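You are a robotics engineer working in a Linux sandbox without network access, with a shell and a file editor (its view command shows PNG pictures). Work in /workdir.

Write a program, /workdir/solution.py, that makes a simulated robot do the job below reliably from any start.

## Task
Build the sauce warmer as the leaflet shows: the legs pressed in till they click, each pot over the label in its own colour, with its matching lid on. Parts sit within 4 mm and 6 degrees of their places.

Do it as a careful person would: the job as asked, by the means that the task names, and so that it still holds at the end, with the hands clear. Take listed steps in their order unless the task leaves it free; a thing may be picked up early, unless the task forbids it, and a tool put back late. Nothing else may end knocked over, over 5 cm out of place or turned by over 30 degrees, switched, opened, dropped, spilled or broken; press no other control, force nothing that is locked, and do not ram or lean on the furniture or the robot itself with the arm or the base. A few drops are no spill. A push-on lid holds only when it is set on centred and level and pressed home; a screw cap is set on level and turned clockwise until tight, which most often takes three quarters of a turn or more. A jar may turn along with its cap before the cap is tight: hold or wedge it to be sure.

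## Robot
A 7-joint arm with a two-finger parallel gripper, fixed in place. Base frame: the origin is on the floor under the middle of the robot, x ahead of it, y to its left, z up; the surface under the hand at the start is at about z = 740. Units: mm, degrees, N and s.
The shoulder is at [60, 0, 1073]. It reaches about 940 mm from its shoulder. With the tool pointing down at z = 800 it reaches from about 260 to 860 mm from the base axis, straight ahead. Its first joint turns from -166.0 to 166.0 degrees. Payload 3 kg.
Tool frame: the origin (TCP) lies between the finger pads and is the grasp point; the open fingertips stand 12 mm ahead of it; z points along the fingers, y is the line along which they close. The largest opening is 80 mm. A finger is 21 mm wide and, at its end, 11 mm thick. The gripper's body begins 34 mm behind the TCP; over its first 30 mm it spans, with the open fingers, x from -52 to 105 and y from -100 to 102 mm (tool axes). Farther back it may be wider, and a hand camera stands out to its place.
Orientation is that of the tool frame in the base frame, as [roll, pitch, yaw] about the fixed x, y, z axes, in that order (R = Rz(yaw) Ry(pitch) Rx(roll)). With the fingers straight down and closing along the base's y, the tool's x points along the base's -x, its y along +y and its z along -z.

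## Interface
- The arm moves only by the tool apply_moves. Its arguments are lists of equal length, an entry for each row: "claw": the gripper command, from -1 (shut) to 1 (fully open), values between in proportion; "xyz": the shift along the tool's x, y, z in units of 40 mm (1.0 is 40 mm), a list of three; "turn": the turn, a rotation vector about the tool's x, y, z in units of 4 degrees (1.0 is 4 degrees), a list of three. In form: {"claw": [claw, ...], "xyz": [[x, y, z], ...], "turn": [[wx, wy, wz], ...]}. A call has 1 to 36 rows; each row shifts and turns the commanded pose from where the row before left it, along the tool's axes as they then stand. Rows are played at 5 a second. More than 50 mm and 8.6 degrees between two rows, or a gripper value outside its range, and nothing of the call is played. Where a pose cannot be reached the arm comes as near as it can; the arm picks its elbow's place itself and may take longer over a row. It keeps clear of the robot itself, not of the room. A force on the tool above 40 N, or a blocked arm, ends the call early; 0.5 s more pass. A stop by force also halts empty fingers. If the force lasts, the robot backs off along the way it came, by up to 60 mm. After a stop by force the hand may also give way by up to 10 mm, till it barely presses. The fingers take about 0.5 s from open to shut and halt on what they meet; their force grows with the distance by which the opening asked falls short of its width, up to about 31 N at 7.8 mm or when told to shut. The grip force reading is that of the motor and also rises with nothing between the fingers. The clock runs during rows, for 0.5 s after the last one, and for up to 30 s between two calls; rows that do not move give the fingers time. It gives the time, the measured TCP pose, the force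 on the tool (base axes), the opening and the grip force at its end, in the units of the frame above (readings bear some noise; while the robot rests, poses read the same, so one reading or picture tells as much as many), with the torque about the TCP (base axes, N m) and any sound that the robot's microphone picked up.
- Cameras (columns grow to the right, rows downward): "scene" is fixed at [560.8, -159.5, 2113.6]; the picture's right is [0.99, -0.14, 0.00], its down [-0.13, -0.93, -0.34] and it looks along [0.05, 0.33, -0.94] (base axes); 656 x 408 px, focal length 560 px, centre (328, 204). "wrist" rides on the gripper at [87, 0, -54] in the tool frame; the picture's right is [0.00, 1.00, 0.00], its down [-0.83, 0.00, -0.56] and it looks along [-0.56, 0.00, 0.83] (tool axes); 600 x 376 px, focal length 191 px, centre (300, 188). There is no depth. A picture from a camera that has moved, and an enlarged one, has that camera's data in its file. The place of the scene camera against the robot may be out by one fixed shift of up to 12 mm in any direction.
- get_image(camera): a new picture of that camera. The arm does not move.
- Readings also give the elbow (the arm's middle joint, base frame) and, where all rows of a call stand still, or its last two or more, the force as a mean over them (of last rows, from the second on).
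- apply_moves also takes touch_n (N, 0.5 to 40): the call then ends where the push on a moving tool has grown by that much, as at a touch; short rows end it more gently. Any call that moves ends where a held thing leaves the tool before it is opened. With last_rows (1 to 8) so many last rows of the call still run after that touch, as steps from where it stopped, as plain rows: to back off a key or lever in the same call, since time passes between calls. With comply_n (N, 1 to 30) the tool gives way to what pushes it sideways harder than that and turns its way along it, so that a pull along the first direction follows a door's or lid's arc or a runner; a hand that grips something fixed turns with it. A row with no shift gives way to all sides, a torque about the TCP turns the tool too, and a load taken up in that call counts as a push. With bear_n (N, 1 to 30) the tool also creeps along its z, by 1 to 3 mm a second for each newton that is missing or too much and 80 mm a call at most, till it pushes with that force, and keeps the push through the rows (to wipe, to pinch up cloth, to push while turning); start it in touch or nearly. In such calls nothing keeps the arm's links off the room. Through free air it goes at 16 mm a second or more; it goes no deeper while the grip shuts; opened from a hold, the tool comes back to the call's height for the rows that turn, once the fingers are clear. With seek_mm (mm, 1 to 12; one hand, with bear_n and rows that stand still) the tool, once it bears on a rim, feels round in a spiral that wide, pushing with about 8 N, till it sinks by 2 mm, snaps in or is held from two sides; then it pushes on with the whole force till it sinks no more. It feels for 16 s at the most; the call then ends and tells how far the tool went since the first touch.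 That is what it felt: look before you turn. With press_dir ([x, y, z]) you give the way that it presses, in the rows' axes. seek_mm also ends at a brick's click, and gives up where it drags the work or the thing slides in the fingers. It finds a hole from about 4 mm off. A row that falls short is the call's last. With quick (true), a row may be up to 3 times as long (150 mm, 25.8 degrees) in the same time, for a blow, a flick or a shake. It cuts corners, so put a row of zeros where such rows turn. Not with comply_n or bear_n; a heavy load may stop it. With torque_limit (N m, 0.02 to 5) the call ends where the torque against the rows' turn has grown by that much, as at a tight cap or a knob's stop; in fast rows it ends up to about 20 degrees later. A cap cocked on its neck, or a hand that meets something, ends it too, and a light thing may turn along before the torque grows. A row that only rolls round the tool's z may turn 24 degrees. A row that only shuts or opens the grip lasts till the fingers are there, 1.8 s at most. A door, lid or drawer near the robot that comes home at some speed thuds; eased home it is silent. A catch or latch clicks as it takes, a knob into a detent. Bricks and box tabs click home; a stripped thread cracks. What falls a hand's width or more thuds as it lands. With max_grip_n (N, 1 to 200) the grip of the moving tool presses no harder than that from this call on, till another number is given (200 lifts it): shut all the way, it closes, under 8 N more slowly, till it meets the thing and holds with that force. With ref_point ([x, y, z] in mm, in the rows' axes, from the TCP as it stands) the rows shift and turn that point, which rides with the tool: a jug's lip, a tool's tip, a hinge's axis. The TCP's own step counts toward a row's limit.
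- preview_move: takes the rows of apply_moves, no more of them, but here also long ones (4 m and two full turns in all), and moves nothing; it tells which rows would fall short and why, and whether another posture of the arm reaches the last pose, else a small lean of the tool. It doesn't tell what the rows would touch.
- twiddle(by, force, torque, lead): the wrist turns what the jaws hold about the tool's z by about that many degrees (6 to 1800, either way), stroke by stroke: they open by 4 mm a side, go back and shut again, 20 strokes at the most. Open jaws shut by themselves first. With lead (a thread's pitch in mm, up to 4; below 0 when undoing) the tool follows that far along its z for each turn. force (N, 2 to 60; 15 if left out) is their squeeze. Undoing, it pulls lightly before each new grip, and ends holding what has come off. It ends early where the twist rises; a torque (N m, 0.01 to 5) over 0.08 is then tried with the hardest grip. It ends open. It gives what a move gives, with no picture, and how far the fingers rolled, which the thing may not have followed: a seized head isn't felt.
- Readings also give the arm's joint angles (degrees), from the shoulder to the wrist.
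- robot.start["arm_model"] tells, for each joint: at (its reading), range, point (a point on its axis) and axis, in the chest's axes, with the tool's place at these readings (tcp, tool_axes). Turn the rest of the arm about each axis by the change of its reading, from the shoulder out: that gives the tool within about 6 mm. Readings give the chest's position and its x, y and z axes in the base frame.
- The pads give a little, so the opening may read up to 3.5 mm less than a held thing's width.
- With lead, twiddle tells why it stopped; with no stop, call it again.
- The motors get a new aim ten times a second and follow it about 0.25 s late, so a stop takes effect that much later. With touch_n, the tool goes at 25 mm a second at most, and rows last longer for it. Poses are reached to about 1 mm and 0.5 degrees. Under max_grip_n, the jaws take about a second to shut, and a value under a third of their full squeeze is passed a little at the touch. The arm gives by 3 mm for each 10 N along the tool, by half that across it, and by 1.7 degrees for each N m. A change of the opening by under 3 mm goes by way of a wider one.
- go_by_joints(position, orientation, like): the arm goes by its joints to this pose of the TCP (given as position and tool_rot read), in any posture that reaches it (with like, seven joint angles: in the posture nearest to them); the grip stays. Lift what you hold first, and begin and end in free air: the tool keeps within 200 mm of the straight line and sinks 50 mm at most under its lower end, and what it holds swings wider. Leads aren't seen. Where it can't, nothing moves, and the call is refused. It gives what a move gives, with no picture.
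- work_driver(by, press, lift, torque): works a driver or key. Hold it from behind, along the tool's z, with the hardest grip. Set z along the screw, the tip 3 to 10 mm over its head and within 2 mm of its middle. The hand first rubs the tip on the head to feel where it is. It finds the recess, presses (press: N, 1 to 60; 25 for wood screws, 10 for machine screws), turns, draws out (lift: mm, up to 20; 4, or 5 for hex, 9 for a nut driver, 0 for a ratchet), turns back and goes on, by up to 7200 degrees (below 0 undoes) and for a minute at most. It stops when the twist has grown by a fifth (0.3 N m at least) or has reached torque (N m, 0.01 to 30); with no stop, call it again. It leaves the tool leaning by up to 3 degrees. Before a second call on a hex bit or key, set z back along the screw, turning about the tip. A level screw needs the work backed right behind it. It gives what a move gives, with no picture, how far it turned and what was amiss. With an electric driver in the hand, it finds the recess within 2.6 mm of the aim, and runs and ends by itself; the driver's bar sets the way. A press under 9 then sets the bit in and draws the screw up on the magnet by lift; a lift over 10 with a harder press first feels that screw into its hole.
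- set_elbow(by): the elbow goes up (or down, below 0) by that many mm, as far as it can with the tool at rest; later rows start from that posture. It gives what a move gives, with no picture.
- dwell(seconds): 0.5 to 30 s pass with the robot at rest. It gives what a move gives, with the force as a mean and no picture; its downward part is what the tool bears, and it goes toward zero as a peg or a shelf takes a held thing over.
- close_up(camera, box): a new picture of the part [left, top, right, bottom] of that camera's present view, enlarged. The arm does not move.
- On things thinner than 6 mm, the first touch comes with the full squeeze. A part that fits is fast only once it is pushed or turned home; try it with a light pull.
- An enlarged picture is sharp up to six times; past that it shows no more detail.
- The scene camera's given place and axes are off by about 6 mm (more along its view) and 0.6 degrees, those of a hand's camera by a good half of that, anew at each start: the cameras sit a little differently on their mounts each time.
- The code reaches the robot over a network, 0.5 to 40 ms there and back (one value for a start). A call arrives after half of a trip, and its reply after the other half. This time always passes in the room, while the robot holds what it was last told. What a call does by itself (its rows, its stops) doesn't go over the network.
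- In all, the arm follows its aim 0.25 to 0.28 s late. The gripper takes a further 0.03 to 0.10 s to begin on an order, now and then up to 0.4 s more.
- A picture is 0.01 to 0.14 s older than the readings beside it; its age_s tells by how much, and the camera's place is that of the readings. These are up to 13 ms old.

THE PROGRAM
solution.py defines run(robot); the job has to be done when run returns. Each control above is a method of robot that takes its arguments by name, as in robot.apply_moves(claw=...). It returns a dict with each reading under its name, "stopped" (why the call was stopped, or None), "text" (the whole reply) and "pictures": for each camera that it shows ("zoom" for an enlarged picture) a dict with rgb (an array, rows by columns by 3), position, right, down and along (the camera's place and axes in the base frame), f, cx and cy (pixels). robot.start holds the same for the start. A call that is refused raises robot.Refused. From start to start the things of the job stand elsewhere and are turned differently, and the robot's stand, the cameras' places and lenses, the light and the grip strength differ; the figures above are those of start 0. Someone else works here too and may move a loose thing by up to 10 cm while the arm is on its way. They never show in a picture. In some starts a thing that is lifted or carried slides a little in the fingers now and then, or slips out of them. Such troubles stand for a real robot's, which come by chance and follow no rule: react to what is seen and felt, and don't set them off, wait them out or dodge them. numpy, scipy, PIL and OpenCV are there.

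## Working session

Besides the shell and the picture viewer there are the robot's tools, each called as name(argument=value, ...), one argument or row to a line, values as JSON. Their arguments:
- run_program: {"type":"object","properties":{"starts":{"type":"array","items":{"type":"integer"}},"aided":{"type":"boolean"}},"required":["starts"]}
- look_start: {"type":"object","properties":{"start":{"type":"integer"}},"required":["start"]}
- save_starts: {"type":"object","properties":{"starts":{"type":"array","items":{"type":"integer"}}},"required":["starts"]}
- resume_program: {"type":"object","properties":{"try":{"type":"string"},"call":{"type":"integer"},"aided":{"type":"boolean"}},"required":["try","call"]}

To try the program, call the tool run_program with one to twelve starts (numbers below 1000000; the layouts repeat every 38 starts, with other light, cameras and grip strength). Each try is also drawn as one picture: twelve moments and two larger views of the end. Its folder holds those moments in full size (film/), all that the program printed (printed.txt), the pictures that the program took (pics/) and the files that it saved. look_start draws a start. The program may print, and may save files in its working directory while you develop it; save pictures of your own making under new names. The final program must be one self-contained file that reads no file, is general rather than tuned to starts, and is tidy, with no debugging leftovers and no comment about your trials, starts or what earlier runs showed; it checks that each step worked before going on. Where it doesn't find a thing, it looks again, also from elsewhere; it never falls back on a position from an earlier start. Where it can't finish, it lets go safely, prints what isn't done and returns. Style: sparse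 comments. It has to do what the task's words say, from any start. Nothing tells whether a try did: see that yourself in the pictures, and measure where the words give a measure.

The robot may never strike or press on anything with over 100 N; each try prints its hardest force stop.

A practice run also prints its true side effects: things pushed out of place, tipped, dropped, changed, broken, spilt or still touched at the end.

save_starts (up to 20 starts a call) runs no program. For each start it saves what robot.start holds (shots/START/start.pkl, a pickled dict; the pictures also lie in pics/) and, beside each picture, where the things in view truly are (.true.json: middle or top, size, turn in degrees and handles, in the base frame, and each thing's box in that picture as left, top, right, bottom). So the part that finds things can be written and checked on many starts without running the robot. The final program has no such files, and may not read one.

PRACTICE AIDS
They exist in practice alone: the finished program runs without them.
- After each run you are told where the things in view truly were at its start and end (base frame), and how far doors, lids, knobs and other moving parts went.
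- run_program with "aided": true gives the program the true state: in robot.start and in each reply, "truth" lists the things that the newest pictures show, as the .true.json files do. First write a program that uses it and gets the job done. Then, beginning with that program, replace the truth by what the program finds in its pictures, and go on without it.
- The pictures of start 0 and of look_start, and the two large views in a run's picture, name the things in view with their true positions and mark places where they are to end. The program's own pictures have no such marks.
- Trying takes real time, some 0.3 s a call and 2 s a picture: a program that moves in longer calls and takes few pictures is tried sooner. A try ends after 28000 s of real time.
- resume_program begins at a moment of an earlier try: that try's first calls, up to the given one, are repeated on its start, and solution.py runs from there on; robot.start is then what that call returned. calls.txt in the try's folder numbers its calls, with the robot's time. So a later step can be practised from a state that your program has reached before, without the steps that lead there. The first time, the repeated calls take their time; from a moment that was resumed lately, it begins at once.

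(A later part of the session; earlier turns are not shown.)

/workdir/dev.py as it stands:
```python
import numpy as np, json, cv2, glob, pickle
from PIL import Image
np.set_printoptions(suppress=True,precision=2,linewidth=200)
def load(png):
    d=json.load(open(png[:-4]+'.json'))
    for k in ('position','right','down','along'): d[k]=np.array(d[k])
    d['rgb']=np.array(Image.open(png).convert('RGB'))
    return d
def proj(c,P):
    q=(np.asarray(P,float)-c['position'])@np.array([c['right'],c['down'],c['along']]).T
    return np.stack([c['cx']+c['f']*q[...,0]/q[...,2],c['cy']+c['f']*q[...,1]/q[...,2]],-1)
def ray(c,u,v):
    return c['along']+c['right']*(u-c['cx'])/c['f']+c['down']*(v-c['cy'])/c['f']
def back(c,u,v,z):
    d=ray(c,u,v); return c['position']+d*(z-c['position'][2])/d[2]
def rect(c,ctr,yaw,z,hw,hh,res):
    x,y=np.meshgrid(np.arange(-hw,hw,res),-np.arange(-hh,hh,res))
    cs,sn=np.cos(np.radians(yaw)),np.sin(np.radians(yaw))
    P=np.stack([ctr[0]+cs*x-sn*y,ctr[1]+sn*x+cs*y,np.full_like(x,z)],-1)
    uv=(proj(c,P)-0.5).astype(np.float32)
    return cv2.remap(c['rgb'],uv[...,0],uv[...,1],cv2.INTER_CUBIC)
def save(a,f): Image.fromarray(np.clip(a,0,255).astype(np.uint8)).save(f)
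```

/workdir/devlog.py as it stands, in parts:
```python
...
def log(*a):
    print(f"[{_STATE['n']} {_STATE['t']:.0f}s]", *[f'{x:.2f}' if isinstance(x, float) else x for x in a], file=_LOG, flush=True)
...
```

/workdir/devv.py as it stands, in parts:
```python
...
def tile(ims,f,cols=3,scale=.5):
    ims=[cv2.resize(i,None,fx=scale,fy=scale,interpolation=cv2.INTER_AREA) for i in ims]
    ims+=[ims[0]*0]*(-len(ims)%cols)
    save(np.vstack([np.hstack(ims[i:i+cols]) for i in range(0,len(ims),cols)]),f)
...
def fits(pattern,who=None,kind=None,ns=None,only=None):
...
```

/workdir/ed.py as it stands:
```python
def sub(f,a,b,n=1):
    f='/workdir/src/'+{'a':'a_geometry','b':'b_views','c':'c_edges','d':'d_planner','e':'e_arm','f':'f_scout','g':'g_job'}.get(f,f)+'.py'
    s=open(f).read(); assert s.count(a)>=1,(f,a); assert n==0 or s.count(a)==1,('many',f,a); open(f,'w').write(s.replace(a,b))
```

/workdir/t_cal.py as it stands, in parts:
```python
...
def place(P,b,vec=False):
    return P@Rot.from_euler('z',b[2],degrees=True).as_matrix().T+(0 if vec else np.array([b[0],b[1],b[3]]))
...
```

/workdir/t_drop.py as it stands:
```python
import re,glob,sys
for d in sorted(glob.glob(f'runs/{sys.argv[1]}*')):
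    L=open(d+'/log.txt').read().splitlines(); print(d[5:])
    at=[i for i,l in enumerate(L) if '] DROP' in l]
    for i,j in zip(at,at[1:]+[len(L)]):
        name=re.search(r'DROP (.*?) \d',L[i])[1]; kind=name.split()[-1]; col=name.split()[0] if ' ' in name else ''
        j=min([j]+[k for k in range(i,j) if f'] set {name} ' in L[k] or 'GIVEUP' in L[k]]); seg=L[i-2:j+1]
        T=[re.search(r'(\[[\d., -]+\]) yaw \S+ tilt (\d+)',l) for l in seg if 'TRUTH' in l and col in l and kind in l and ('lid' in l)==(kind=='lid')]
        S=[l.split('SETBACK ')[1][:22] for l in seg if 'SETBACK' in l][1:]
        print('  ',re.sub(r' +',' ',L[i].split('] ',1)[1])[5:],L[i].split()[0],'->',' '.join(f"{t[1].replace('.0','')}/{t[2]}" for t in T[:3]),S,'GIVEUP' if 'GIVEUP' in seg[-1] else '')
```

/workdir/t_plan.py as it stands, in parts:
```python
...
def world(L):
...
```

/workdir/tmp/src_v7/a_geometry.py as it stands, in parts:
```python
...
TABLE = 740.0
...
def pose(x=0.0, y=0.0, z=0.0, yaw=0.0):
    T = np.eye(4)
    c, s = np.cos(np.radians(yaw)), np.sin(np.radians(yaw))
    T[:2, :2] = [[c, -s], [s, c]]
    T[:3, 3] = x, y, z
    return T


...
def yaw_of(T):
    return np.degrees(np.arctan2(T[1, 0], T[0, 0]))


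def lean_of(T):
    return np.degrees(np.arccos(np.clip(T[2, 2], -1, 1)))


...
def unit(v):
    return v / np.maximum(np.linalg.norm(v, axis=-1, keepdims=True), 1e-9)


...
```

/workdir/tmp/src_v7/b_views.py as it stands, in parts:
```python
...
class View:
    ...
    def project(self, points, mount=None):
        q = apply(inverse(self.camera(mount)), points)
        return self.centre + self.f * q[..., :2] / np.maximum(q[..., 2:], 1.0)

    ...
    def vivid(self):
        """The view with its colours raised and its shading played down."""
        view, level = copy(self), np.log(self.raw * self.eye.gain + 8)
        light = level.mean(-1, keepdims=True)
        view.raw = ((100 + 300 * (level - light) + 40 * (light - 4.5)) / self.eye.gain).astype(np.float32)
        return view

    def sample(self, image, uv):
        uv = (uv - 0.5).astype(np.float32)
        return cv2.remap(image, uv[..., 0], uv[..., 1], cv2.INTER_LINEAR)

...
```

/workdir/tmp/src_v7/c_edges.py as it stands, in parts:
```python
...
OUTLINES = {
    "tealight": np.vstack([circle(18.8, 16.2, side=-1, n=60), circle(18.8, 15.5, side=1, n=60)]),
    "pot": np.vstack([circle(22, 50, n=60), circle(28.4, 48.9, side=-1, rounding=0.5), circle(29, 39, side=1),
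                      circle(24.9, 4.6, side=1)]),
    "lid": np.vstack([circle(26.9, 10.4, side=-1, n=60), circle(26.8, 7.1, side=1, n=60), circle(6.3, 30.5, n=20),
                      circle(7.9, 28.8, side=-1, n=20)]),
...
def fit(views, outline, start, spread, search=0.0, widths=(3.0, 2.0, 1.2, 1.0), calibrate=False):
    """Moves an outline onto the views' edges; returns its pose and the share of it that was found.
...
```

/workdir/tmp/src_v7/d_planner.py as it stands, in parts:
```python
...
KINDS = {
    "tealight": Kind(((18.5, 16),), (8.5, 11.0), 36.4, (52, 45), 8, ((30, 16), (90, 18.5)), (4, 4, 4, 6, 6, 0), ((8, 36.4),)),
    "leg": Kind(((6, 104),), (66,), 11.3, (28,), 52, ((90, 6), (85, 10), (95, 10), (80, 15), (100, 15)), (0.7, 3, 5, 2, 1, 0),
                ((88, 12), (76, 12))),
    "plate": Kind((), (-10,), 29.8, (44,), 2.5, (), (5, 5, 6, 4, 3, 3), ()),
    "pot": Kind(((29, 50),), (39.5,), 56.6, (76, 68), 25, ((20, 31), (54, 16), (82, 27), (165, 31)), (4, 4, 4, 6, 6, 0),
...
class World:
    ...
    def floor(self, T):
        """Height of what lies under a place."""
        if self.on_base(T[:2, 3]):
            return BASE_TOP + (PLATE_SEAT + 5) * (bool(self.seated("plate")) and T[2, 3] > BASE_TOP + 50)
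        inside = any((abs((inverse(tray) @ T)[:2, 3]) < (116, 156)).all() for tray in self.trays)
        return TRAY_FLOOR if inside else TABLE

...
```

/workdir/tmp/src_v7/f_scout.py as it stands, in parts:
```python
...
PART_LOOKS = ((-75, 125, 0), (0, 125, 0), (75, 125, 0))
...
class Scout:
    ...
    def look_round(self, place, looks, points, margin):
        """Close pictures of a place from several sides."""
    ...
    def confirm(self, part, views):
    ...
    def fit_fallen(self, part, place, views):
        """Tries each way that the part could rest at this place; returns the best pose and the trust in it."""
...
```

```bash
cd /workdir && python3 t_drop.py 039 | cut -c1-250 | head -70; cat devv.py; du -sh runs; df -h /workdir | tail -1
```

```text
039_start157
   plate 2 of 14 [ 15.51 726.75 815.15] [196 -> [34, 757, 764]/6 ["the plate isn't where ", "the plate isn't where ", "the plate isn't where ", "the plate isn't where "] GIVEUP
039_start158
   plate 14 of 15 [173.59 533.02 886.5 ] [169 -> [196, 560, 814]/65 ['a move ended early (th', 'a move ended early (th', 'a move ended early (th', 'a move ended early (th'] GIVEUP
039_start162
   plate 3 of 15 [480.85 363.67 838.15] [175 -> [517, 357, 767]/7 ["the plate isn't where ", "the plate isn't where ", "the plate isn't where ", "the plate isn't where "] GIVEUP
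039_start163
   plate 3 of 13 [233.12 554.34 793.09] [179 -> [254, 597, 767]/11 ["the plate isn't where ", "the plate isn't where ", "the plate isn't where ", "the plate isn't where "] GIVEUP
039_start164
   plate 10 of 17 [206.53 306.37 810.6 ] [166 -> [71, 272, 323]/104 [-232, 152, 37]/163 ['no plate was found', 'no plate was found', 'no plate was found', 'no plate was found'] GIVEUP
039_start165
   plate 13 of 14 [416.03 441.16 885.7 ] [205 -> [450, 437, 813]/20 ['no plate was found', 'no plate was found', 'no plate was found', 'no plate was found'] GIVEUP
039_start166
   plate 18 of 16 [353.27 281.87 887.1 ] [194 -> [303, 305, 763]/17 ['the plate sits badly i', "the plate isn't where ", "the plate isn't where "] 
039_start168
   plate 15 of 16 [486.81 231.56 885.5 ] [173 -> [450, 269, 813]/20 ['no plate was found', 'no plate was found', 'no plate was found', 'no plate was found'] GIVEUP
from dev import load,save,np,glob,json
import core
from core import *
CAM=np.eye(4); CAM[:3]=np.column_stack([[0,1,0],[-.8290,0,-.5592],[-.5592,0,.8290],[87,0,-54]])
def view(f,eye,gap=80):
    d=load(f); G=np.eye(4); G[:3]=np.column_stack([d[k] for k in ("right","down","along","position")])
    return View(d,eye,G@inverse(CAM),gap)
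def draw(v,outline,T,w=1.0):
    im=np.clip(v.raw,0,255).astype(np.uint8).copy(); S=2
    im=cv2.resize(im,None,fx=S,fy=S,interpolation=cv2.INTER_CUBIC)
    s=Scan(v,outline,T,w)
    if len(s.points):
        o,wt=s.edges()
        fo=facing(outline,apply(inverse(T),v.camera()[:3,3])); rd=np.array([fo[np.flatnonzero((fo[:,:3]==p).all(1))][:,11].max() for p in s.points])
        for uv,oo,ww in zip(s.uv+s.across*(rd/(s.across**2).sum(1))[:,None],o,wt):
            cv2.circle(im,tuple(((uv*S-.5)*8).astype(int)),10,(0,255,0) if ww>.5 and abs(oo)<.5 else (255,255,0) if ww>0.05 and abs(oo)<.5 else (255,0,0),-1,cv2.LINE_AA,3)
    return im
def tile(ims,f,cols=3,scale=.5):
    ims=[cv2.resize(i,None,fx=scale,fy=scale,interpolation=cv2.INTER_AREA) for i in ims]
    ims+=[ims[0]*0]*(-len(ims)%cols)
    save(np.vstack([np.hstack(ims[i:i+cols]) for i in range(0,len(ims),cols)]),f)
import pickle
def fits(pattern,who=None,kind=None,ns=None,only=None):
    for d in sorted(glob.glob(pattern)):
        try: F=pickle.load(open(d+'/fits.pkl','rb'))
        except FileNotFoundError: continue
        files=[f for f in sorted(glob.glob(d+'/pics/*.png'),key=lambda f:int(f.split('/')[-1].split('_')[0])) if not f.split('/')[-1].startswith('000_') and 'scene' not in f]
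        for f in F:
            if only and not only(f) or who and f["who"]!=who or kind and f['kind']!=kind or ns and f['n'] not in ns: continue
            eye=Eye(); eye.mount,eye.gain=f['mount'],f['gain']
            f['V']=[View(load(files[i]),eye,t,g) for i,t,g in f['views']]; f['run']=d; f['files']=[files[i] for i,t,g in f['views']]
            yield f
4.7G	runs
/dev/vda        252G  6.2G   75G   8% /
```

```bash
cd /workdir && sed -n 1,45p src/d_planner.py | tail -0; grep -n "def clearance" -A22 src/*.py; for s in 157 158 166; do echo == $s; awk '/DROP/{f=1} f' runs/039_start$s/log.txt | grep -v -E "candidate|seek|confirm (red|black|pink)" | sed -E 's/ +/ /g' | cut -c1-170 | head -32; done
```

```text
src/d_planner.py:101:def clearance(poses, gap, solids, load=None):
src/d_planner.py-102-    """Room between the solids and the hand with its load at each pose. Heights, being surer, count threefold."""
src/d_planner.py-103-    body = np.vstack([HAND, fingers(gap)] + ([] if load is None else [load]))
src/d_planner.py-104-    points, radii = forearm_beads(poses)
src/d_planner.py-105-    points = np.hstack([body[:, :3] @ poses[:, :3, :3].transpose(0, 2, 1) + poses[:, None, :3, 3], points])
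src/d_planner.py-106-    radii = np.r_[body[:, 3], radii]
src/d_planner.py-107-    low = points[..., 2] - radii
src/d_planner.py-108-    room, lowest = np.minimum(low[:, :len(HAND)].min(1) - TRAY_FLOOR - 3, 30.0), low.min(0)
src/d_planner.py-109-    middle = points.mean(0)
src/d_planner.py-110-    reach = radii + 30 + 1.2 * np.linalg.norm(points - middle, axis=-1).max(0)
src/d_planner.py-111-    for thing in solids:
src/d_planner.py-112-        near = (lowest < thing[6] + 10) & (distance(middle, thing) < reach)
src/d_planner.py-113-        if near.any():
src/d_planner.py-114-            level = distance(points[:, near], thing) - radii[near]
src/d_planner.py-115-            room = np.minimum(room, np.maximum(level, 3 * (low[:, near] - thing[6])).min(1))
src/d_planner.py-116-    return room
src/d_planner.py-117-
src/d_planner.py-118-
src/d_planner.py-119-def crowding(room):
src/d_planner.py-120-    return np.where(room < -1.0, np.inf, 12 * np.exp(-np.maximum(room, -1) / 3.0))
src/d_planner.py-121-
src/d_planner.py-122-
src/d_planner.py-123-def between(A, B, share):
== 157
[196 253s] DROP plate 2 of 14 [ 15.51 726.75 815.15]
[196 253s] SETBACK dropped on purpose
[214 276s] warmer 0.69 [-0.19 -1.02] 0.17
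[214 276s] tray 0.90 [465.84 317.42] 135.12
[214 276s] tray 0.77 [ 16.98 767.52] 133.27
[214 276s] plate 0.87
[214 276s] confirm plate 0.57 [ 32.21 758.83 756. ] [ 0.33 -2.3 ]
[214 276s] rack 0.68 0.09 [-15.78 126.11]
[214 276s] legs [0.09 2. 0.09 3. 0.18 1. 0.24 0. ]
[214 276s] grip plate 0.55 tilt -0.00 [661.05 -26.4 ] 44
[216 282s] pin plate 0.44 [ 33.23 758.6 756. ] [ 1.02 -0.23] 30.98
[219 288s] pin plate 0.25 [ 28.64 760.82 756. ] [-4.59 2.23] 29.03
[219 288s] SETBACK the plate isn't where it was
[238 314s] warmer 0.63 [ 0.16 -0.11] 0.00
[238 314s] tray 0.90 [466.04 317.34] 135.12
[238 314s] tray 0.77 [ 17.16 767.39] 133.20
[238 314s] plate 0.87
[238 314s] confirm plate 0.58 [ 32.27 759.07 756. ] [ 0.19 -2.12]
[238 314s] rack 0.69 0.15 [-41.51 114.99]
[238 314s] legs [0.09 1. 0.12 3. 0.14 2. 0.17 0. ]
[238 314s] grip plate 0.55 tilt -0.00 [661.29 -26.41] 44
[240 320s] pin plate 0.34 [ 33.09 759.27 756. ] [0.82 0.19] 30.48
[240 320s] SETBACK the plate isn't where it was
[259 344s] warmer 0.67 [ 0.3 -0.19] 0.03
[259 344s] tray 0.90 [465.99 317.23] 135.04
[259 344s] tray 0.77 [ 17.35 767.36] 133.19
[259 344s] plate 0.87
[259 344s] confirm plate 0.57 [ 32.58 758.73 756. ] [ 0.4 -2.26]
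[259 344s] rack 0.68 0.10 [-53.84 117.61]
[259 344s] legs [0.12 0. 0.12 3. 0.13 2. 0.16 1. ]
[259 344s] grip plate 0.55 tilt -0.00 [660.91 -26.45] 44
[261 350s] pin plate 0.35 [ 32.95 759.67 756. ] [0.37 0.94] 30.38
== 158
[169 226s] DROP plate 14 of 15 [173.59 533.02 886.5 ]
[169 226s] SETBACK dropped on purpose
[186 248s] warmer 0.77 [-0.09 -0.22] -0.02
[186 248s] tray 0.90 [ -5.71 787.7 ] 126.97
[186 248s] tray 0.88 [466.22 318.26] 135.08
[186 248s] plate 0.49
[186 248s] confirm plate 0.08 [-219.85 392.7 756. ] [-3.82 -0.83]
[186 248s] legs [0.14 1. 0.17 0. 0.19 2. 0.19 3. ]
[186 248s] suspect plate 0.49 [-219.57 392.95] 742.00
[195 266s] hunt plate -0.00 [-208.86 390.98 759.52] 6.31 -40.54
[195 266s] suspect plate 0.48 [-261.68 425.43] 742.00
[204 282s] hunt plate 0.09 [-261.34 437.44 750.19] 9.29 -80.88
[204 282s] suspect plate 0.48 [390.32 769.45] 742.00
[211 299s] hunt plate 0.26 [391.02 775.48 737.03] 9.47 9.97
[218 311s] hunt plate 0.35 [210.94 543.55 843.44] 9.74 -57.72
[229 331s] warmer 0.72 [ 0.11 -0.24] 0.05
[229 331s] tray 0.90 [ -5.52 787.64] 126.94
[229 331s] tray 0.88 [466.13 318.22] 135.06
[229 331s] plate 0.49
[229 331s] confirm plate 0.13 [-222.49 422.01 756. ] [ 3.83 -5.25]
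[229 331s] legs [0.08 3. 0.15 0. 0.21 2. 0.26 1. ]
[229 331s] suspect plate 0.48 [-168.15 368.49] 742.00
[230 344s] SETBACK a move ended early (the pose wasn't reached)
[250 372s] warmer 0.72 [ 0.08 -0.23] 0.07
[250 372s] tray 0.89 [ -5.52 787.84] 126.94
[250 372s] tray 0.88 [466.03 318.25] 135.09
[250 372s] plate 0.49
[250 372s] confirm plate 0.23 [-176.78 398.81 756. ] [5.84 0.58]
[250 372s] legs [0.13 3. 0.2 0. 0.21 1. 0.21 2. ]
[250 372s] suspect plate 0.49 [-174.54 425.83] 742.00
[258 389s] hunt plate 0.11 [-164.66 433.23 734.26] 8.17 108.26
[258 389s] suspect plate 0.49 [-183.73 373. ] 742.00
== 166
[194 262s] DROP plate 18 of 16 [353.27 281.87 887.1 ]
[194 262s] SETBACK dropped on purpose
[212 286s] warmer 0.42 [ 1.42 -0.39] -0.05
[212 286s] follow 0.51 [ 2.15 -0.94] -0.50
[224 304s] warmer 0.47 [-1.56 0.96] 0.47
[224 304s] tray 0.89 [155.41 530.43] 139.53
[224 304s] tray 0.89 [608.03 106.2 ] 135.20
[224 304s] plate 0.69
[224 304s] confirm plate 0.55 [303.78 304.52 756. ] [1.12 0.04]
[224 304s] rack 0.66 0.34 [162.06 85.13]
[224 304s] legs [0. 0. 0.2 2. 0.21 1. 0.22 3. ]
[224 304s] grip plate 3.91 tilt -0.00 [287.74 -95.04] 34
[226 310s] pin plate 0.40 [303.65 305.75 756. ] [-0.13 1.23] 145.86
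[230 317s] pin plate 0.46 [302.44 307.44 756. ] [-1.21 1.68] 145.58
[231 319s] at grip [2.62 1.66 1. ] gap 18.80
[235 324s] hold plate 0.38 [-1.51 -0.36 -2.04] [ 1.19 -0.73 -0.25]
[235 324s] SETBACK the plate sits badly in the fingers
[241 331s] hold plate 0.40 [-1.93 -0.02 -5.77] [1.74 1.55 0.19]
[246 336s] hold plate 0.39 [-2.43 0.4 -6.36] [1.01 1.86 0.21]
[265 365s] warmer 0.43 [ 0.86 -0.08] 0.25
[265 365s] follow 0.52 [ 2.09 -0.77] -0.52
[277 383s] warmer 0.47 [-1.98 0.61] 0.53
[277 383s] tray 0.90 [155.42 530.36] 139.53
[277 383s] tray 0.89 [608.22 106.47] 135.22
[277 383s] plate 0.67
[277 383s] confirm plate 0.55 [305. 304.57 756. ] [1.27 0.02]
[277 383s] rack 0.66 0.32 [163.13 86.55]
[277 383s] legs [0. 0. 0.2 3. 0.21 1. 0.23 2. ]
[277 383s] grip plate 3.99 tilt -0.00 [288.48 -94.89] 34
[279 389s] pin plate 0.38 [303.93 305.83 756. ] [-1.06 1.26] 145.61
[279 389s] SETBACK the plate isn't where it was
[295 411s] warmer 0.44 [0.25 0.07] 0.21
```

```bash
cd /workdir && cat > t_pl2.py <<'E'
from devv import *
import sys
np.set_printoptions(suppress=True,precision=2,linewidth=200)
ims=[]
for s in (158,163,165,168):
    seen=set()
    for f in fits(f'runs/039_start{s}',only=lambda f:f['who']=='fit_about' and len(f['views'])>=2 and len(f['outline'])==len(OUTLINES['plate'])):
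        key=tuple(f['files'])
        if key in seen: continue
        seen.add(key); print(s,f['n'],f['start'][:3,3],f['out'][0][:3,3],f['out'][1],len(f['V']))
E
python3 t_pl2.py
```

```text
158 195 [-219.57  392.95  742.5 ] [-207.85  393.28  755.35] 0.10274579410276165 3
158 204 [-261.68  425.43  742.5 ] [-263.57  439.78  747.53] 0.1043947890632522 3
158 211 [390.32 769.45 742.5 ] [393.48 773.44 733.95] 0.23379020346732393 3
158 218 [208.34 554.95 764.5 ] [210.77 554.3  755.23] 0.22904611315611043 3
158 258 [-174.54  425.83  742.5 ] [-168.22  431.71  731.  ] 0.10491258161629276 3
158 267 [-183.73  373.    742.5 ] [-172.09  369.2   750.23] 0.10708892777819662 3
158 293 [-241.19  444.43  742.5 ] [-249.28  452.17  750.84] 0.09957728006733234 3
158 301 [-284.28  477.96  742.5 ] [-285.01  485.27  754.73] 0.09372463418283722 3
158 327 [-299.51  387.62  742.5 ] [-297.97  373.51  756.79] 0.10112467042505431 3
163 204 [254.44 602.7  746.5 ] [255.5  596.76 761.17] 0.35591690274265936 3
163 211 [317.72 655.77 746.5 ] [315.6  650.93 759.92] 0.2811209212184112 3
163 219 [191.89 549.13 746.5 ] [193.93 544.35 763.47] 0.25439243670057915 3
163 227 [381.86 438.03 764.5 ] [385.09 443.62 764.31] 0.29220414040742715 3
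163 262 [386.11 705.37 742.5 ] [377.63 704.32 754.61] 0.2000078873366153 3
163 270 [498.5  817.18 742.5 ] [507.59 812.76 750.69] 0.13866566036720465 3
163 277 [509.09 673.85 742.5 ] [506.59 686.45 735.55] 0.22113253084928405 3
163 284 [381.86 438.03 764.5 ] [385.14 443.58 763.71] 0.28566467729351924 3
163 322 [-51.96 374.97 742.5 ] [-41.66 383.26 755.58] 0.09106299520101735 3
163 331 [-53.18 376.47 742.5 ] [-43.1  384.64 755.28] 0.09590794275852788 3
163 340 [-53.18 376.47 742.5 ] [-40.4  384.78 754.17] 0.10571446185963926 3
163 349 [381.86 438.03 764.5 ] [384.69 443.57 764.62] 0.2809309167065195 3
163 390 [ 54.96 438.03 742.5 ] [ 55.13 445.91 741.98] 0.20834519564791315 3
163 399 [ 17.75 376.21 742.5 ] [ 17.14 386.84 755.89] 0.09926383904739065 3
163 408 [ 15.11 477.5  742.5 ] [ 12.41 489.62 745.32] 0.22277510696346012 3
163 417 [381.86 438.03 764.5 ] [384.88 443.35 764.81] 0.283681109873932 3
165 228 [550.18 609.52 742.5 ] [545.79 621.35 736.92] 0.24345187855561928 3
165 235 [538.59 744.93 742.5 ] [530.24 752.2  750.46] 0.10276583029000455 3
165 242 [550.11 609.59 742.5 ] [545.54 621.57 737.75] 0.2462944966326386 3
165 249 [454.   425.43 764.5 ] [461.72 418.36 774.12] 0.23233541029810612 3
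165 284 [550.18 609.51 742.5 ] [545.14 621.57 737.51] 0.24753524660361204 3
165 291 [550.18 609.51 742.5 ] [545.57 621.5  737.65] 0.24054498654554207 3
165 298 [550.18 609.51 742.5 ] [545.83 620.97 737.07] 0.24146535935504465 3
165 305 [454.   425.43 764.5 ] [456.98 420.57 766.2 ] 0.24467509300771134 3
165 329 [550.21 609.65 742.5 ] [545.4  621.92 736.55] 0.246883648482427 3
165 336 [550.21 609.65 742.5 ] [546.3  620.75 738.8 ] 0.25195139636123653 3
165 344 [550.21 609.65 742.5 ] [545.63 621.33 736.35] 0.24012351326253403 3
165 352 [454.   425.43 764.5 ] [459.35 419.25 773.29] 0.23864781641904437 3
165 388 [550.15 609.58 742.5 ] [545.77 621.05 737.34] 0.24665515076395456 3
165 395 [550.15 609.58 742.5 ] [545.89 621.01 737.61] 0.25006834099407443 3
165 402 [550.15 609.58 742.5 ] [545.04 621.83 736.75] 0.24315233660181781 3
165 409 [454.   425.43 764.5 ] [458.38 418.01 776.52] 0.26098776270911883 3
165 450 [  6.02 423.34 742.5 ] [ -2.69 434.87 745.07] 0.21322292279044505 3
165 458 [550.1  609.63 742.5 ] [545.51 621.82 737.56] 0.24450600932594774 3
165 466 [550.1  609.63 742.5 ] [545.62 621.55 737.28] 0.2468620588836036 3
165 474 [454.   425.43 764.5 ] [461.7  418.27 774.98] 0.2354009821375305 3
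165 509 [550.22 609.56 742.5 ] [545.99 621.2  737.34] 0.2525571680389321 3
165 516 [550.22 609.56 742.5 ] [545.83 620.95 737.35] 0.26052558036470175 3
165 523 [550.22 609.56 742.5 ] [548.34 619.65 746.21] 0.23808669638410077 3
165 530 [454.   425.43 764.5 ] [462.4  417.24 774.46] 0.23207052012463686 3
165 556 [ -4.22 433.76 742.5 ] [-10.33 442.69 745.58] 0.20827781514942706 3
165 565 [ -4.13 433.67 742.5 ] [-10.62 442.86 746.04] 0.20913029618451642 3
165 574 [ -4.13 433.67 742.5 ] [-11.55 443.89 744.2 ] 0.20093590708119266 3
165 583 [454.   425.43 764.5 ] [462.3  417.77 776.2 ] 0.2420669090766777 3
165 621 [ -4.18 433.75 742.5 ] [-11.05 443.25 745.05] 0.20550737010290335 3
165 630 [ -4.18 433.75 742.5 ] [-10.59 442.49 743.56] 0.20554337094153508 3
165 639 [ -4.18 433.75 742.5 ] [-11.28 443.61 743.98] 0.20716673094092677 3
165 648 [454.   425.43 764.5 ] [459.7  418.94 773.63] 0.22326447133960473 3
168 215 [-93.72 458.78 742.5 ] [-102.87  464.71  734.4 ] 0.19624214120490152 3
168 224 [-64.41 429.74 742.5 ] [-73.   434.55 738.7 ] 0.18746181267417616 3
168 231 [527.43 544.28 742.5 ] [523.17 554.29 744.76] 0.20457110724565267 3
168 238 [458.06 260.94 764.5 ] [466.   263.07 777.73] 0.18030626315274062 3
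168 268 [-93.79 458.61 742.5 ] [-102.21  464.22  733.74] 0.1957364045296529 3
168 277 [-93.79 458.61 742.5 ] [-102.69  464.58  734.18] 0.18270547979784815 3
168 286 [-93.79 458.61 742.5 ] [-102.44  464.41  734.06] 0.19335705127446928 3
168 295 [458.06 260.94 764.5 ] [466.96 263.64 778.36] 0.193247746272349 3
168 320 [519.52 679.75 742.5 ] [515.58 689.6  731.38] 0.10863249779997818 3
168 327 [612.62 583.38 742.5 ] [610.66 587.54 754.41] 0.09956788476080002 3
168 334 [458.06 260.94 764.5 ] [466.32 262.56 778.06] 0.17920351506285953 3
168 365 [564.79 504.35 742.5 ] [566.46 508.56 749.3 ] 0.2667895705164312 3
168 372 [458.06 260.94 764.5 ] [465.56 263.14 776.54] 0.18466554119232054 3
168 395 [558.27 623.11 742.5 ] [555.37 623.96 729.16] 0.12531628165437791 3
168 403 [635.72 429.7  742.5 ] [643.6  426.81 736.2 ] 0.26005855504699493 3
168 412 [-91.04 457.   742.5 ] [-99.88 462.07 733.63] 0.19342570278853147 3
168 421 [458.06 260.94 764.5 ] [466.05 264.17 778.83] 0.18936261086031822 3
168 458 [-91.02 456.71 742.5 ] [-99.96 462.3  733.09] 0.18223877157410828 3
168 467 [-91.02 456.71 742.5 ] [-99.18 461.1  737.92] 0.188481728543536 3
168 476 [-91.02 456.71 742.5 ] [-100.65  462.86  732.94] 0.18395550242317701 3
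168 485 [458.06 260.94 764.5 ] [466.37 263.53 778.16] 0.18705626616177973 3
168 527 [-59.77 425.05 742.5 ] [-68.51 430.8  732.29] 0.20163089840808374 3
168 536 [458.06 260.94 764.5 ] [466.26 264.07 778.39] 0.18813038358018008 3
168 575 [-91.89 457.41 742.5 ] [-101.19  464.09  729.45] 0.18508563039083664 3
168 584 [458.06 260.94 764.5 ] [465.95 263.59 778.73] 0.1836312014859244 3
```

```bash
cd /workdir && cat > t_pl2.py <<'E'
from devv import *
import sys
np.set_printoptions(suppress=True,precision=2,linewidth=200)
ims=[]; D={}
for s,n in ((158,218),(163,204),(165,249),(168,238)):
    f=next(fits(f'runs/039_start{s}',only=lambda f:f['who']=='fit_about' and len(f['views'])>=2 and f['n']==n))
    ims+=[np.clip(v.raw,0,255).astype(np.uint8) for v in f['V']]
    C=pickle.load(open(f'runs/039_start{s}/calls.pkl','rb'))
    for m,_,_,r in C:
        for t in r.get('truth') or []:
            if 'plate' in t['name'] and m<=n: last=t
    print(last)
tile(ims,'tmp/h.png',3,.7)
E
python3 t_pl2.py
```

```text
{'name': 'warmer plate', 'centre': [196.0, 560.0, 814.0], 'size': [270.0, 90.0, 5.0], 'yaw': 32.0, 'tilt': 65, 'foot_top_z': [772.0, 856.0]}
{'name': 'warmer plate', 'centre': [254.0, 597.0, 767.0], 'size': [270.0, 90.0, 5.0], 'yaw': 41.0, 'tilt': 11, 'foot_top_z': [756.0, 779.0]}
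{'name': 'warmer plate', 'centre': [450.0, 437.0, 813.0], 'size': [270.0, 90.0, 5.0], 'yaw': -18.0, 'tilt': 20, 'foot_top_z': [764.0, 862.0]}
{'name': 'warmer plate', 'centre': [450.0, 269.0, 813.0], 'size': [270.0, 90.0, 5.0], 'yaw': -40.0, 'tilt': 20, 'foot_top_z': [763.0, 864.0]}
```

View /workdir/tmp/h.png

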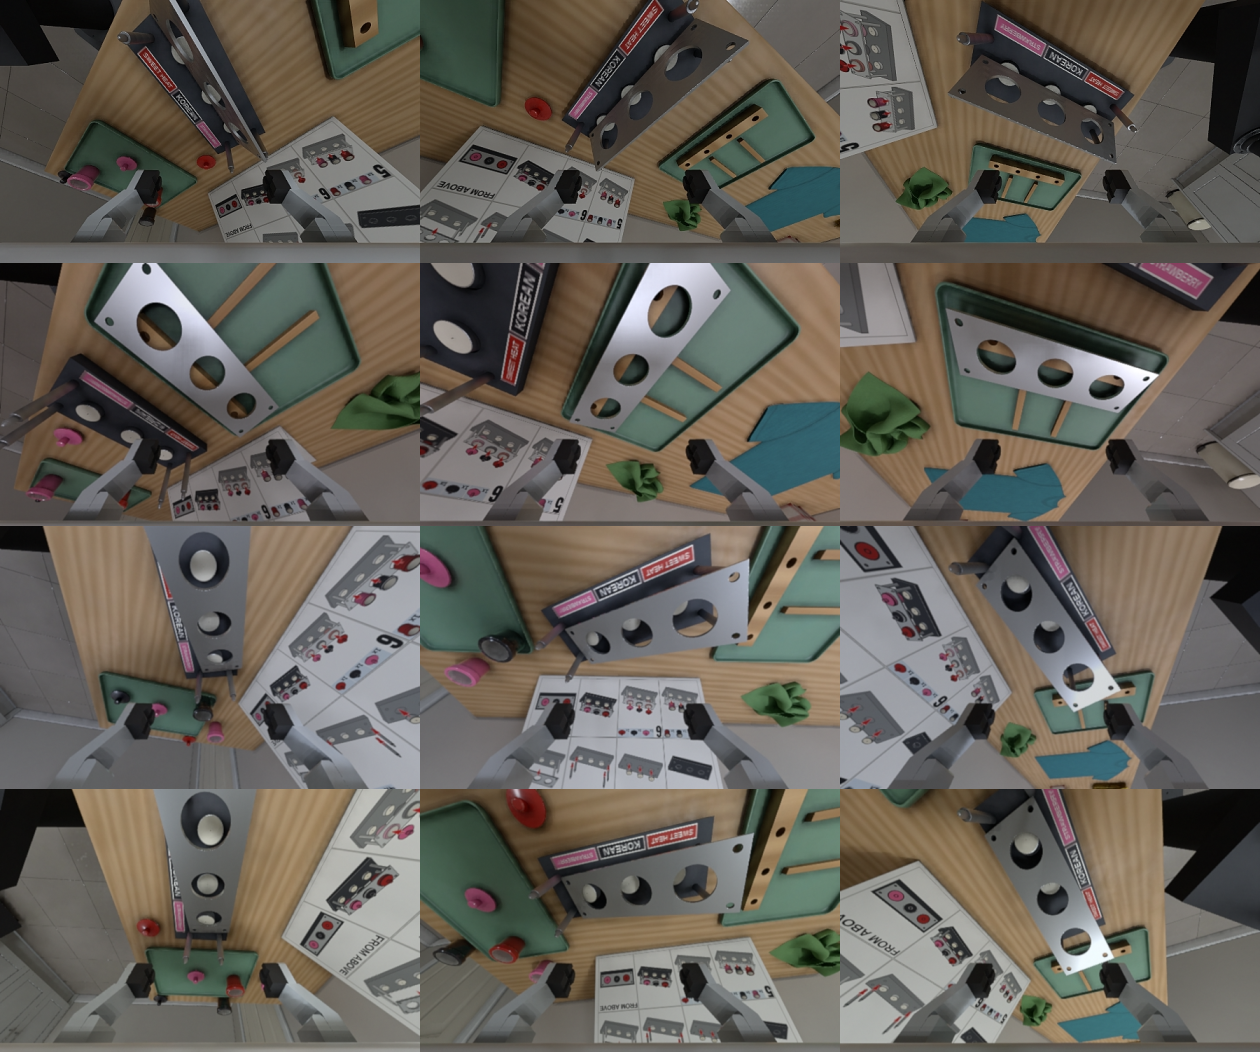

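```bash
cd /workdir && python3 - <<'E'
from ed import sub
sub('b','''    def compare(self, earlier):''','''    def grain(self, blur):
        """The edges' direction at each pixel, as a vector at twice their angle, spread over blur pixels."""
        level = cv2.GaussianBlur(np.sqrt(self.raw * self.eye.gain + 20).astype(np.float32), (0, 0), 0.8)
        edge = ((np.gradient(level, axis=0) - 1j * np.gradient(level, axis=1)) ** 2).mean(-1) * self.free
        edge /= abs(edge) + 0.05
        return cv2.GaussianBlur(np.dstack([edge.real, edge.imag]).astype(np.float32), (0, 0), blur)

    def compare(self, earlier):''')
sub('c','''LEVEL = np.array''','''def search_widely(views, outline, place, box):
    """Poses within a wide box of shifts and turns round a place that have most edges along the outline."""
    dice, best, outline = np.random.default_rng(0), np.zeros((1, 6)), outline[::4]
    for scale, blur in ((1, 7), (0.3, 7), (0.15, 6), (0.1, 4), (0.05, 3), (0.03, 2)):
        trials = np.repeat(best, 20000 // len(best), 0) + scale * np.multiply(box, dice.uniform(-1, 1, (20000, 6)))
        turns, votes = Rotation.from_euler("xyz", trials[:, 3:], degrees=True).as_matrix(), 0
        ends = [points @ turns.transpose(0, 2, 1) + trials[:, None, :3] + place for points in (outline[:, :3], outline[:, :3] + outline[:, 3:6])]
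        for view in views:
            uv, ahead = (view.project(points) for points in ends)
            (x, y), (c, s) = np.moveaxis(unit(ahead - uv), -1, 0), np.moveaxis(view.sample(view.grain(blur), uv), -1, 0)
            votes = votes + (c * (x * x - y * y) + 2 * s * x * y).sum(1)
        order = np.argsort(-votes)
        best = trials[order[:200]]
    T = pose(*place + best[0, :3])
    T[:3, :3] = turns[order[0]]
    return T


LEVEL = np.array''')
E
python3 build.py
cat > t_pl2.py <<'E'
from devv import *
import sys,time
np.set_printoptions(suppress=True,precision=2,linewidth=200)
ims=[]
for s,n in ((158,218),(163,204),(165,249),(165,305),(168,238),(168,295),(165,228),(163,227)):
    f=next(fits(f'runs/039_start{s}',only=lambda f:f['who']=='fit_about' and len(f['views'])>=2 and f['n']==n))
    V=f['V']; t=time.time(); p=f['start'][:3,3]
    T=search_widely(V,OUTLINES['plate'],np.r_[p[:2],795],(40,40,45,35,25,90))
    T2,found=fit(V,OUTLINES['plate'],T,np.array((5,5,6,4,3,3.)),5)
    print(s,n,T[:3,3],T2[:3,3],round(lean_of(T2)),round(yaw_of(T2)),round(found,2),round(fit([v.vivid() for v in V],OUTLINES['plate'],T,np.array((5,5,6,4,3,3.)),5)[1],2),round(time.time()-t,1))
E
python3 t_pl2.py
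```

```text
158 218 [213.49 516.58 739.5 ] [215.44 519.56 744.07] 37 32 0.4 0.37 5.5
163 204 [255.39 595.65 764.79] [255.14 595.92 764.87] 11 41 0.96 0.53 5.0
165 249 [448.7  438.04 810.59] [449.1  437.66 811.38] 20 -18 0.81 0.56 5.2
165 305 [448.86 437.64 810.21] [449.   437.51 811.24] 20 -18 0.83 0.58 4.8
168 238 [449.53 270.58 810.84] [449.74 270.11 811.38] 20 -40 0.78 0.6 5.4
168 295 [449.34 270.3  810.24] [449.71 270.02 811.23] 20 -40 0.78 0.6 5.4
165 228 [572.41 586.52 779.71] [574.34 590.33 780.4 ] 59 -64 0.34 0.23 5.3
163 227 [334.78 476.35 828.22] [333.47 475.56 833.43] 50 5 0.47 0.44 5.1
```

```bash
cd /workdir && python3 - <<'E'
from ed import sub
sub('c','''    """Poses within a wide box of shifts and turns round a place that have most edges along the outline."""
    dice, best, outline = np.random.default_rng(0), np.zeros((1, 6)), outline[::4]
''','''    """The pose, within a wide box of shifts and turns round a place, that has most edges along the outline."""
    dice, best = np.random.default_rng(0), np.zeros((1, 6))
    segments = outline[::4, :3], outline[::4, :3] + outline[::4, 3:6]
''')
sub('c','''        trials = np.repeat(best, 20000 // len(best), 0) + scale * np.multiply(box, dice.uniform(-1, 1, (20000, 6)))
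''','''        trials = np.repeat(best, 16000 // len(best), 0) + scale * dice.uniform(-1, 1, (16000, 6)) * box
''')
sub('c','''for points in (outline[:, :3], outline[:, :3] + outline[:, 3:6])]''','''for points in segments]''')
sub('f','''        if plate.seat is None and not self.confirm(plate, views):
''','''        if plate.seat is not None or plate.misses:
            return
        if not self.confirm(plate, views):
''')
sub('f','''        if plate.seat is None and plate.T is not None:
            rack''','''        if plate.T is not None:
            rack''')
sub('f','''            if score < 0.35:
                self.blanks = []''','''            if score < (0.55 if part.kind == "plate" else 0.35):
                self.blanks = []''')
sub('f','''        spec, world, middle = KINDS[part.kind], self.world, (0, 0, KINDS[part.kind].middle)
''','''        spec, world, middle = KINDS[part.kind], self.world, (0, 0, KINDS[part.kind].middle)
        if part.kind == "plate":
            T = search_widely(views, OUTLINES["plate"], np.r_[place[:2, 3], TABLE + 55], (40, 40, 50, 35, 25, 90))
            T, found = fit(views, OUTLINES["plate"], T, np.array(spec.doubt), 5)
            log('hunt', part.name, found, T[:3, 3], lean_of(T), yaw_of(T))
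            return T, found - 0.1
        views = [v.vivid() for v in views]
''')
sub('f','''            close = self.look_round(place, PART_LOOKS, [(0, 0, 20)], 150 if part.kind == "plate" else 65)
            T, found = self.fit_fallen(part, place, [v.vivid() for v in close])
            if found > best:
                best, part.T, part.floor = found, T, self.world.floor(T)
            else:
                self.blanks.append(place)
''','''            self.blanks.append(place)
            close = self.look_round(place, PART_LOOKS, [(0, 0, 20)], 150 if part.kind == "plate" else 65)
            T, found = self.fit_fallen(part, place, close)
            if found > best:
                best, part.T, part.floor = found, T, self.world.floor(T)
                self.blanks.pop()
''')
sub('c','''    "plate": OUTLINES["plate"],
''','')
E
grep -n "ALL_ROUND" src/*; python3 build.py devlog.py x_slip.py && python3 t_pl2.py
```

```text
src/c_edges.py:80:ALL_ROUND = {
src/f_scout.py:241:            T, found = fit_about(middle, views, ALL_ROUND[part.kind], T, np.array(spec.doubt), search)
158 218 [245.32 518.75 765.21] [248.09 519.53 773.95] 53 32 0.45 0.37 3.8
163 204 [255.48 595.86 765.01] [255.14 595.92 764.87] 11 41 0.96 0.53 4.0
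165 249 [448.75 438.19 810.35] [449.1  437.65 811.37] 20 -18 0.81 0.56 4.2
165 305 [448.7  437.93 810.31] [449.   437.51 811.24] 20 -18 0.83 0.58 4.7
168 238 [449.28 270.38 810.44] [449.74 270.11 811.38] 20 -40 0.77 0.6 4.2
168 295 [449.57 270.62 810.82] [449.71 270.02 811.23] 20 -40 0.77 0.6 3.8
165 228 [578.71 587.63 774.67] [577.68 590.38 775.71] 59 -65 0.33 0.27 5.1
163 227 [323.69 489.27 810.86] [317.54 487.92 810.03] 50 72 0.42 0.4 5.1
```

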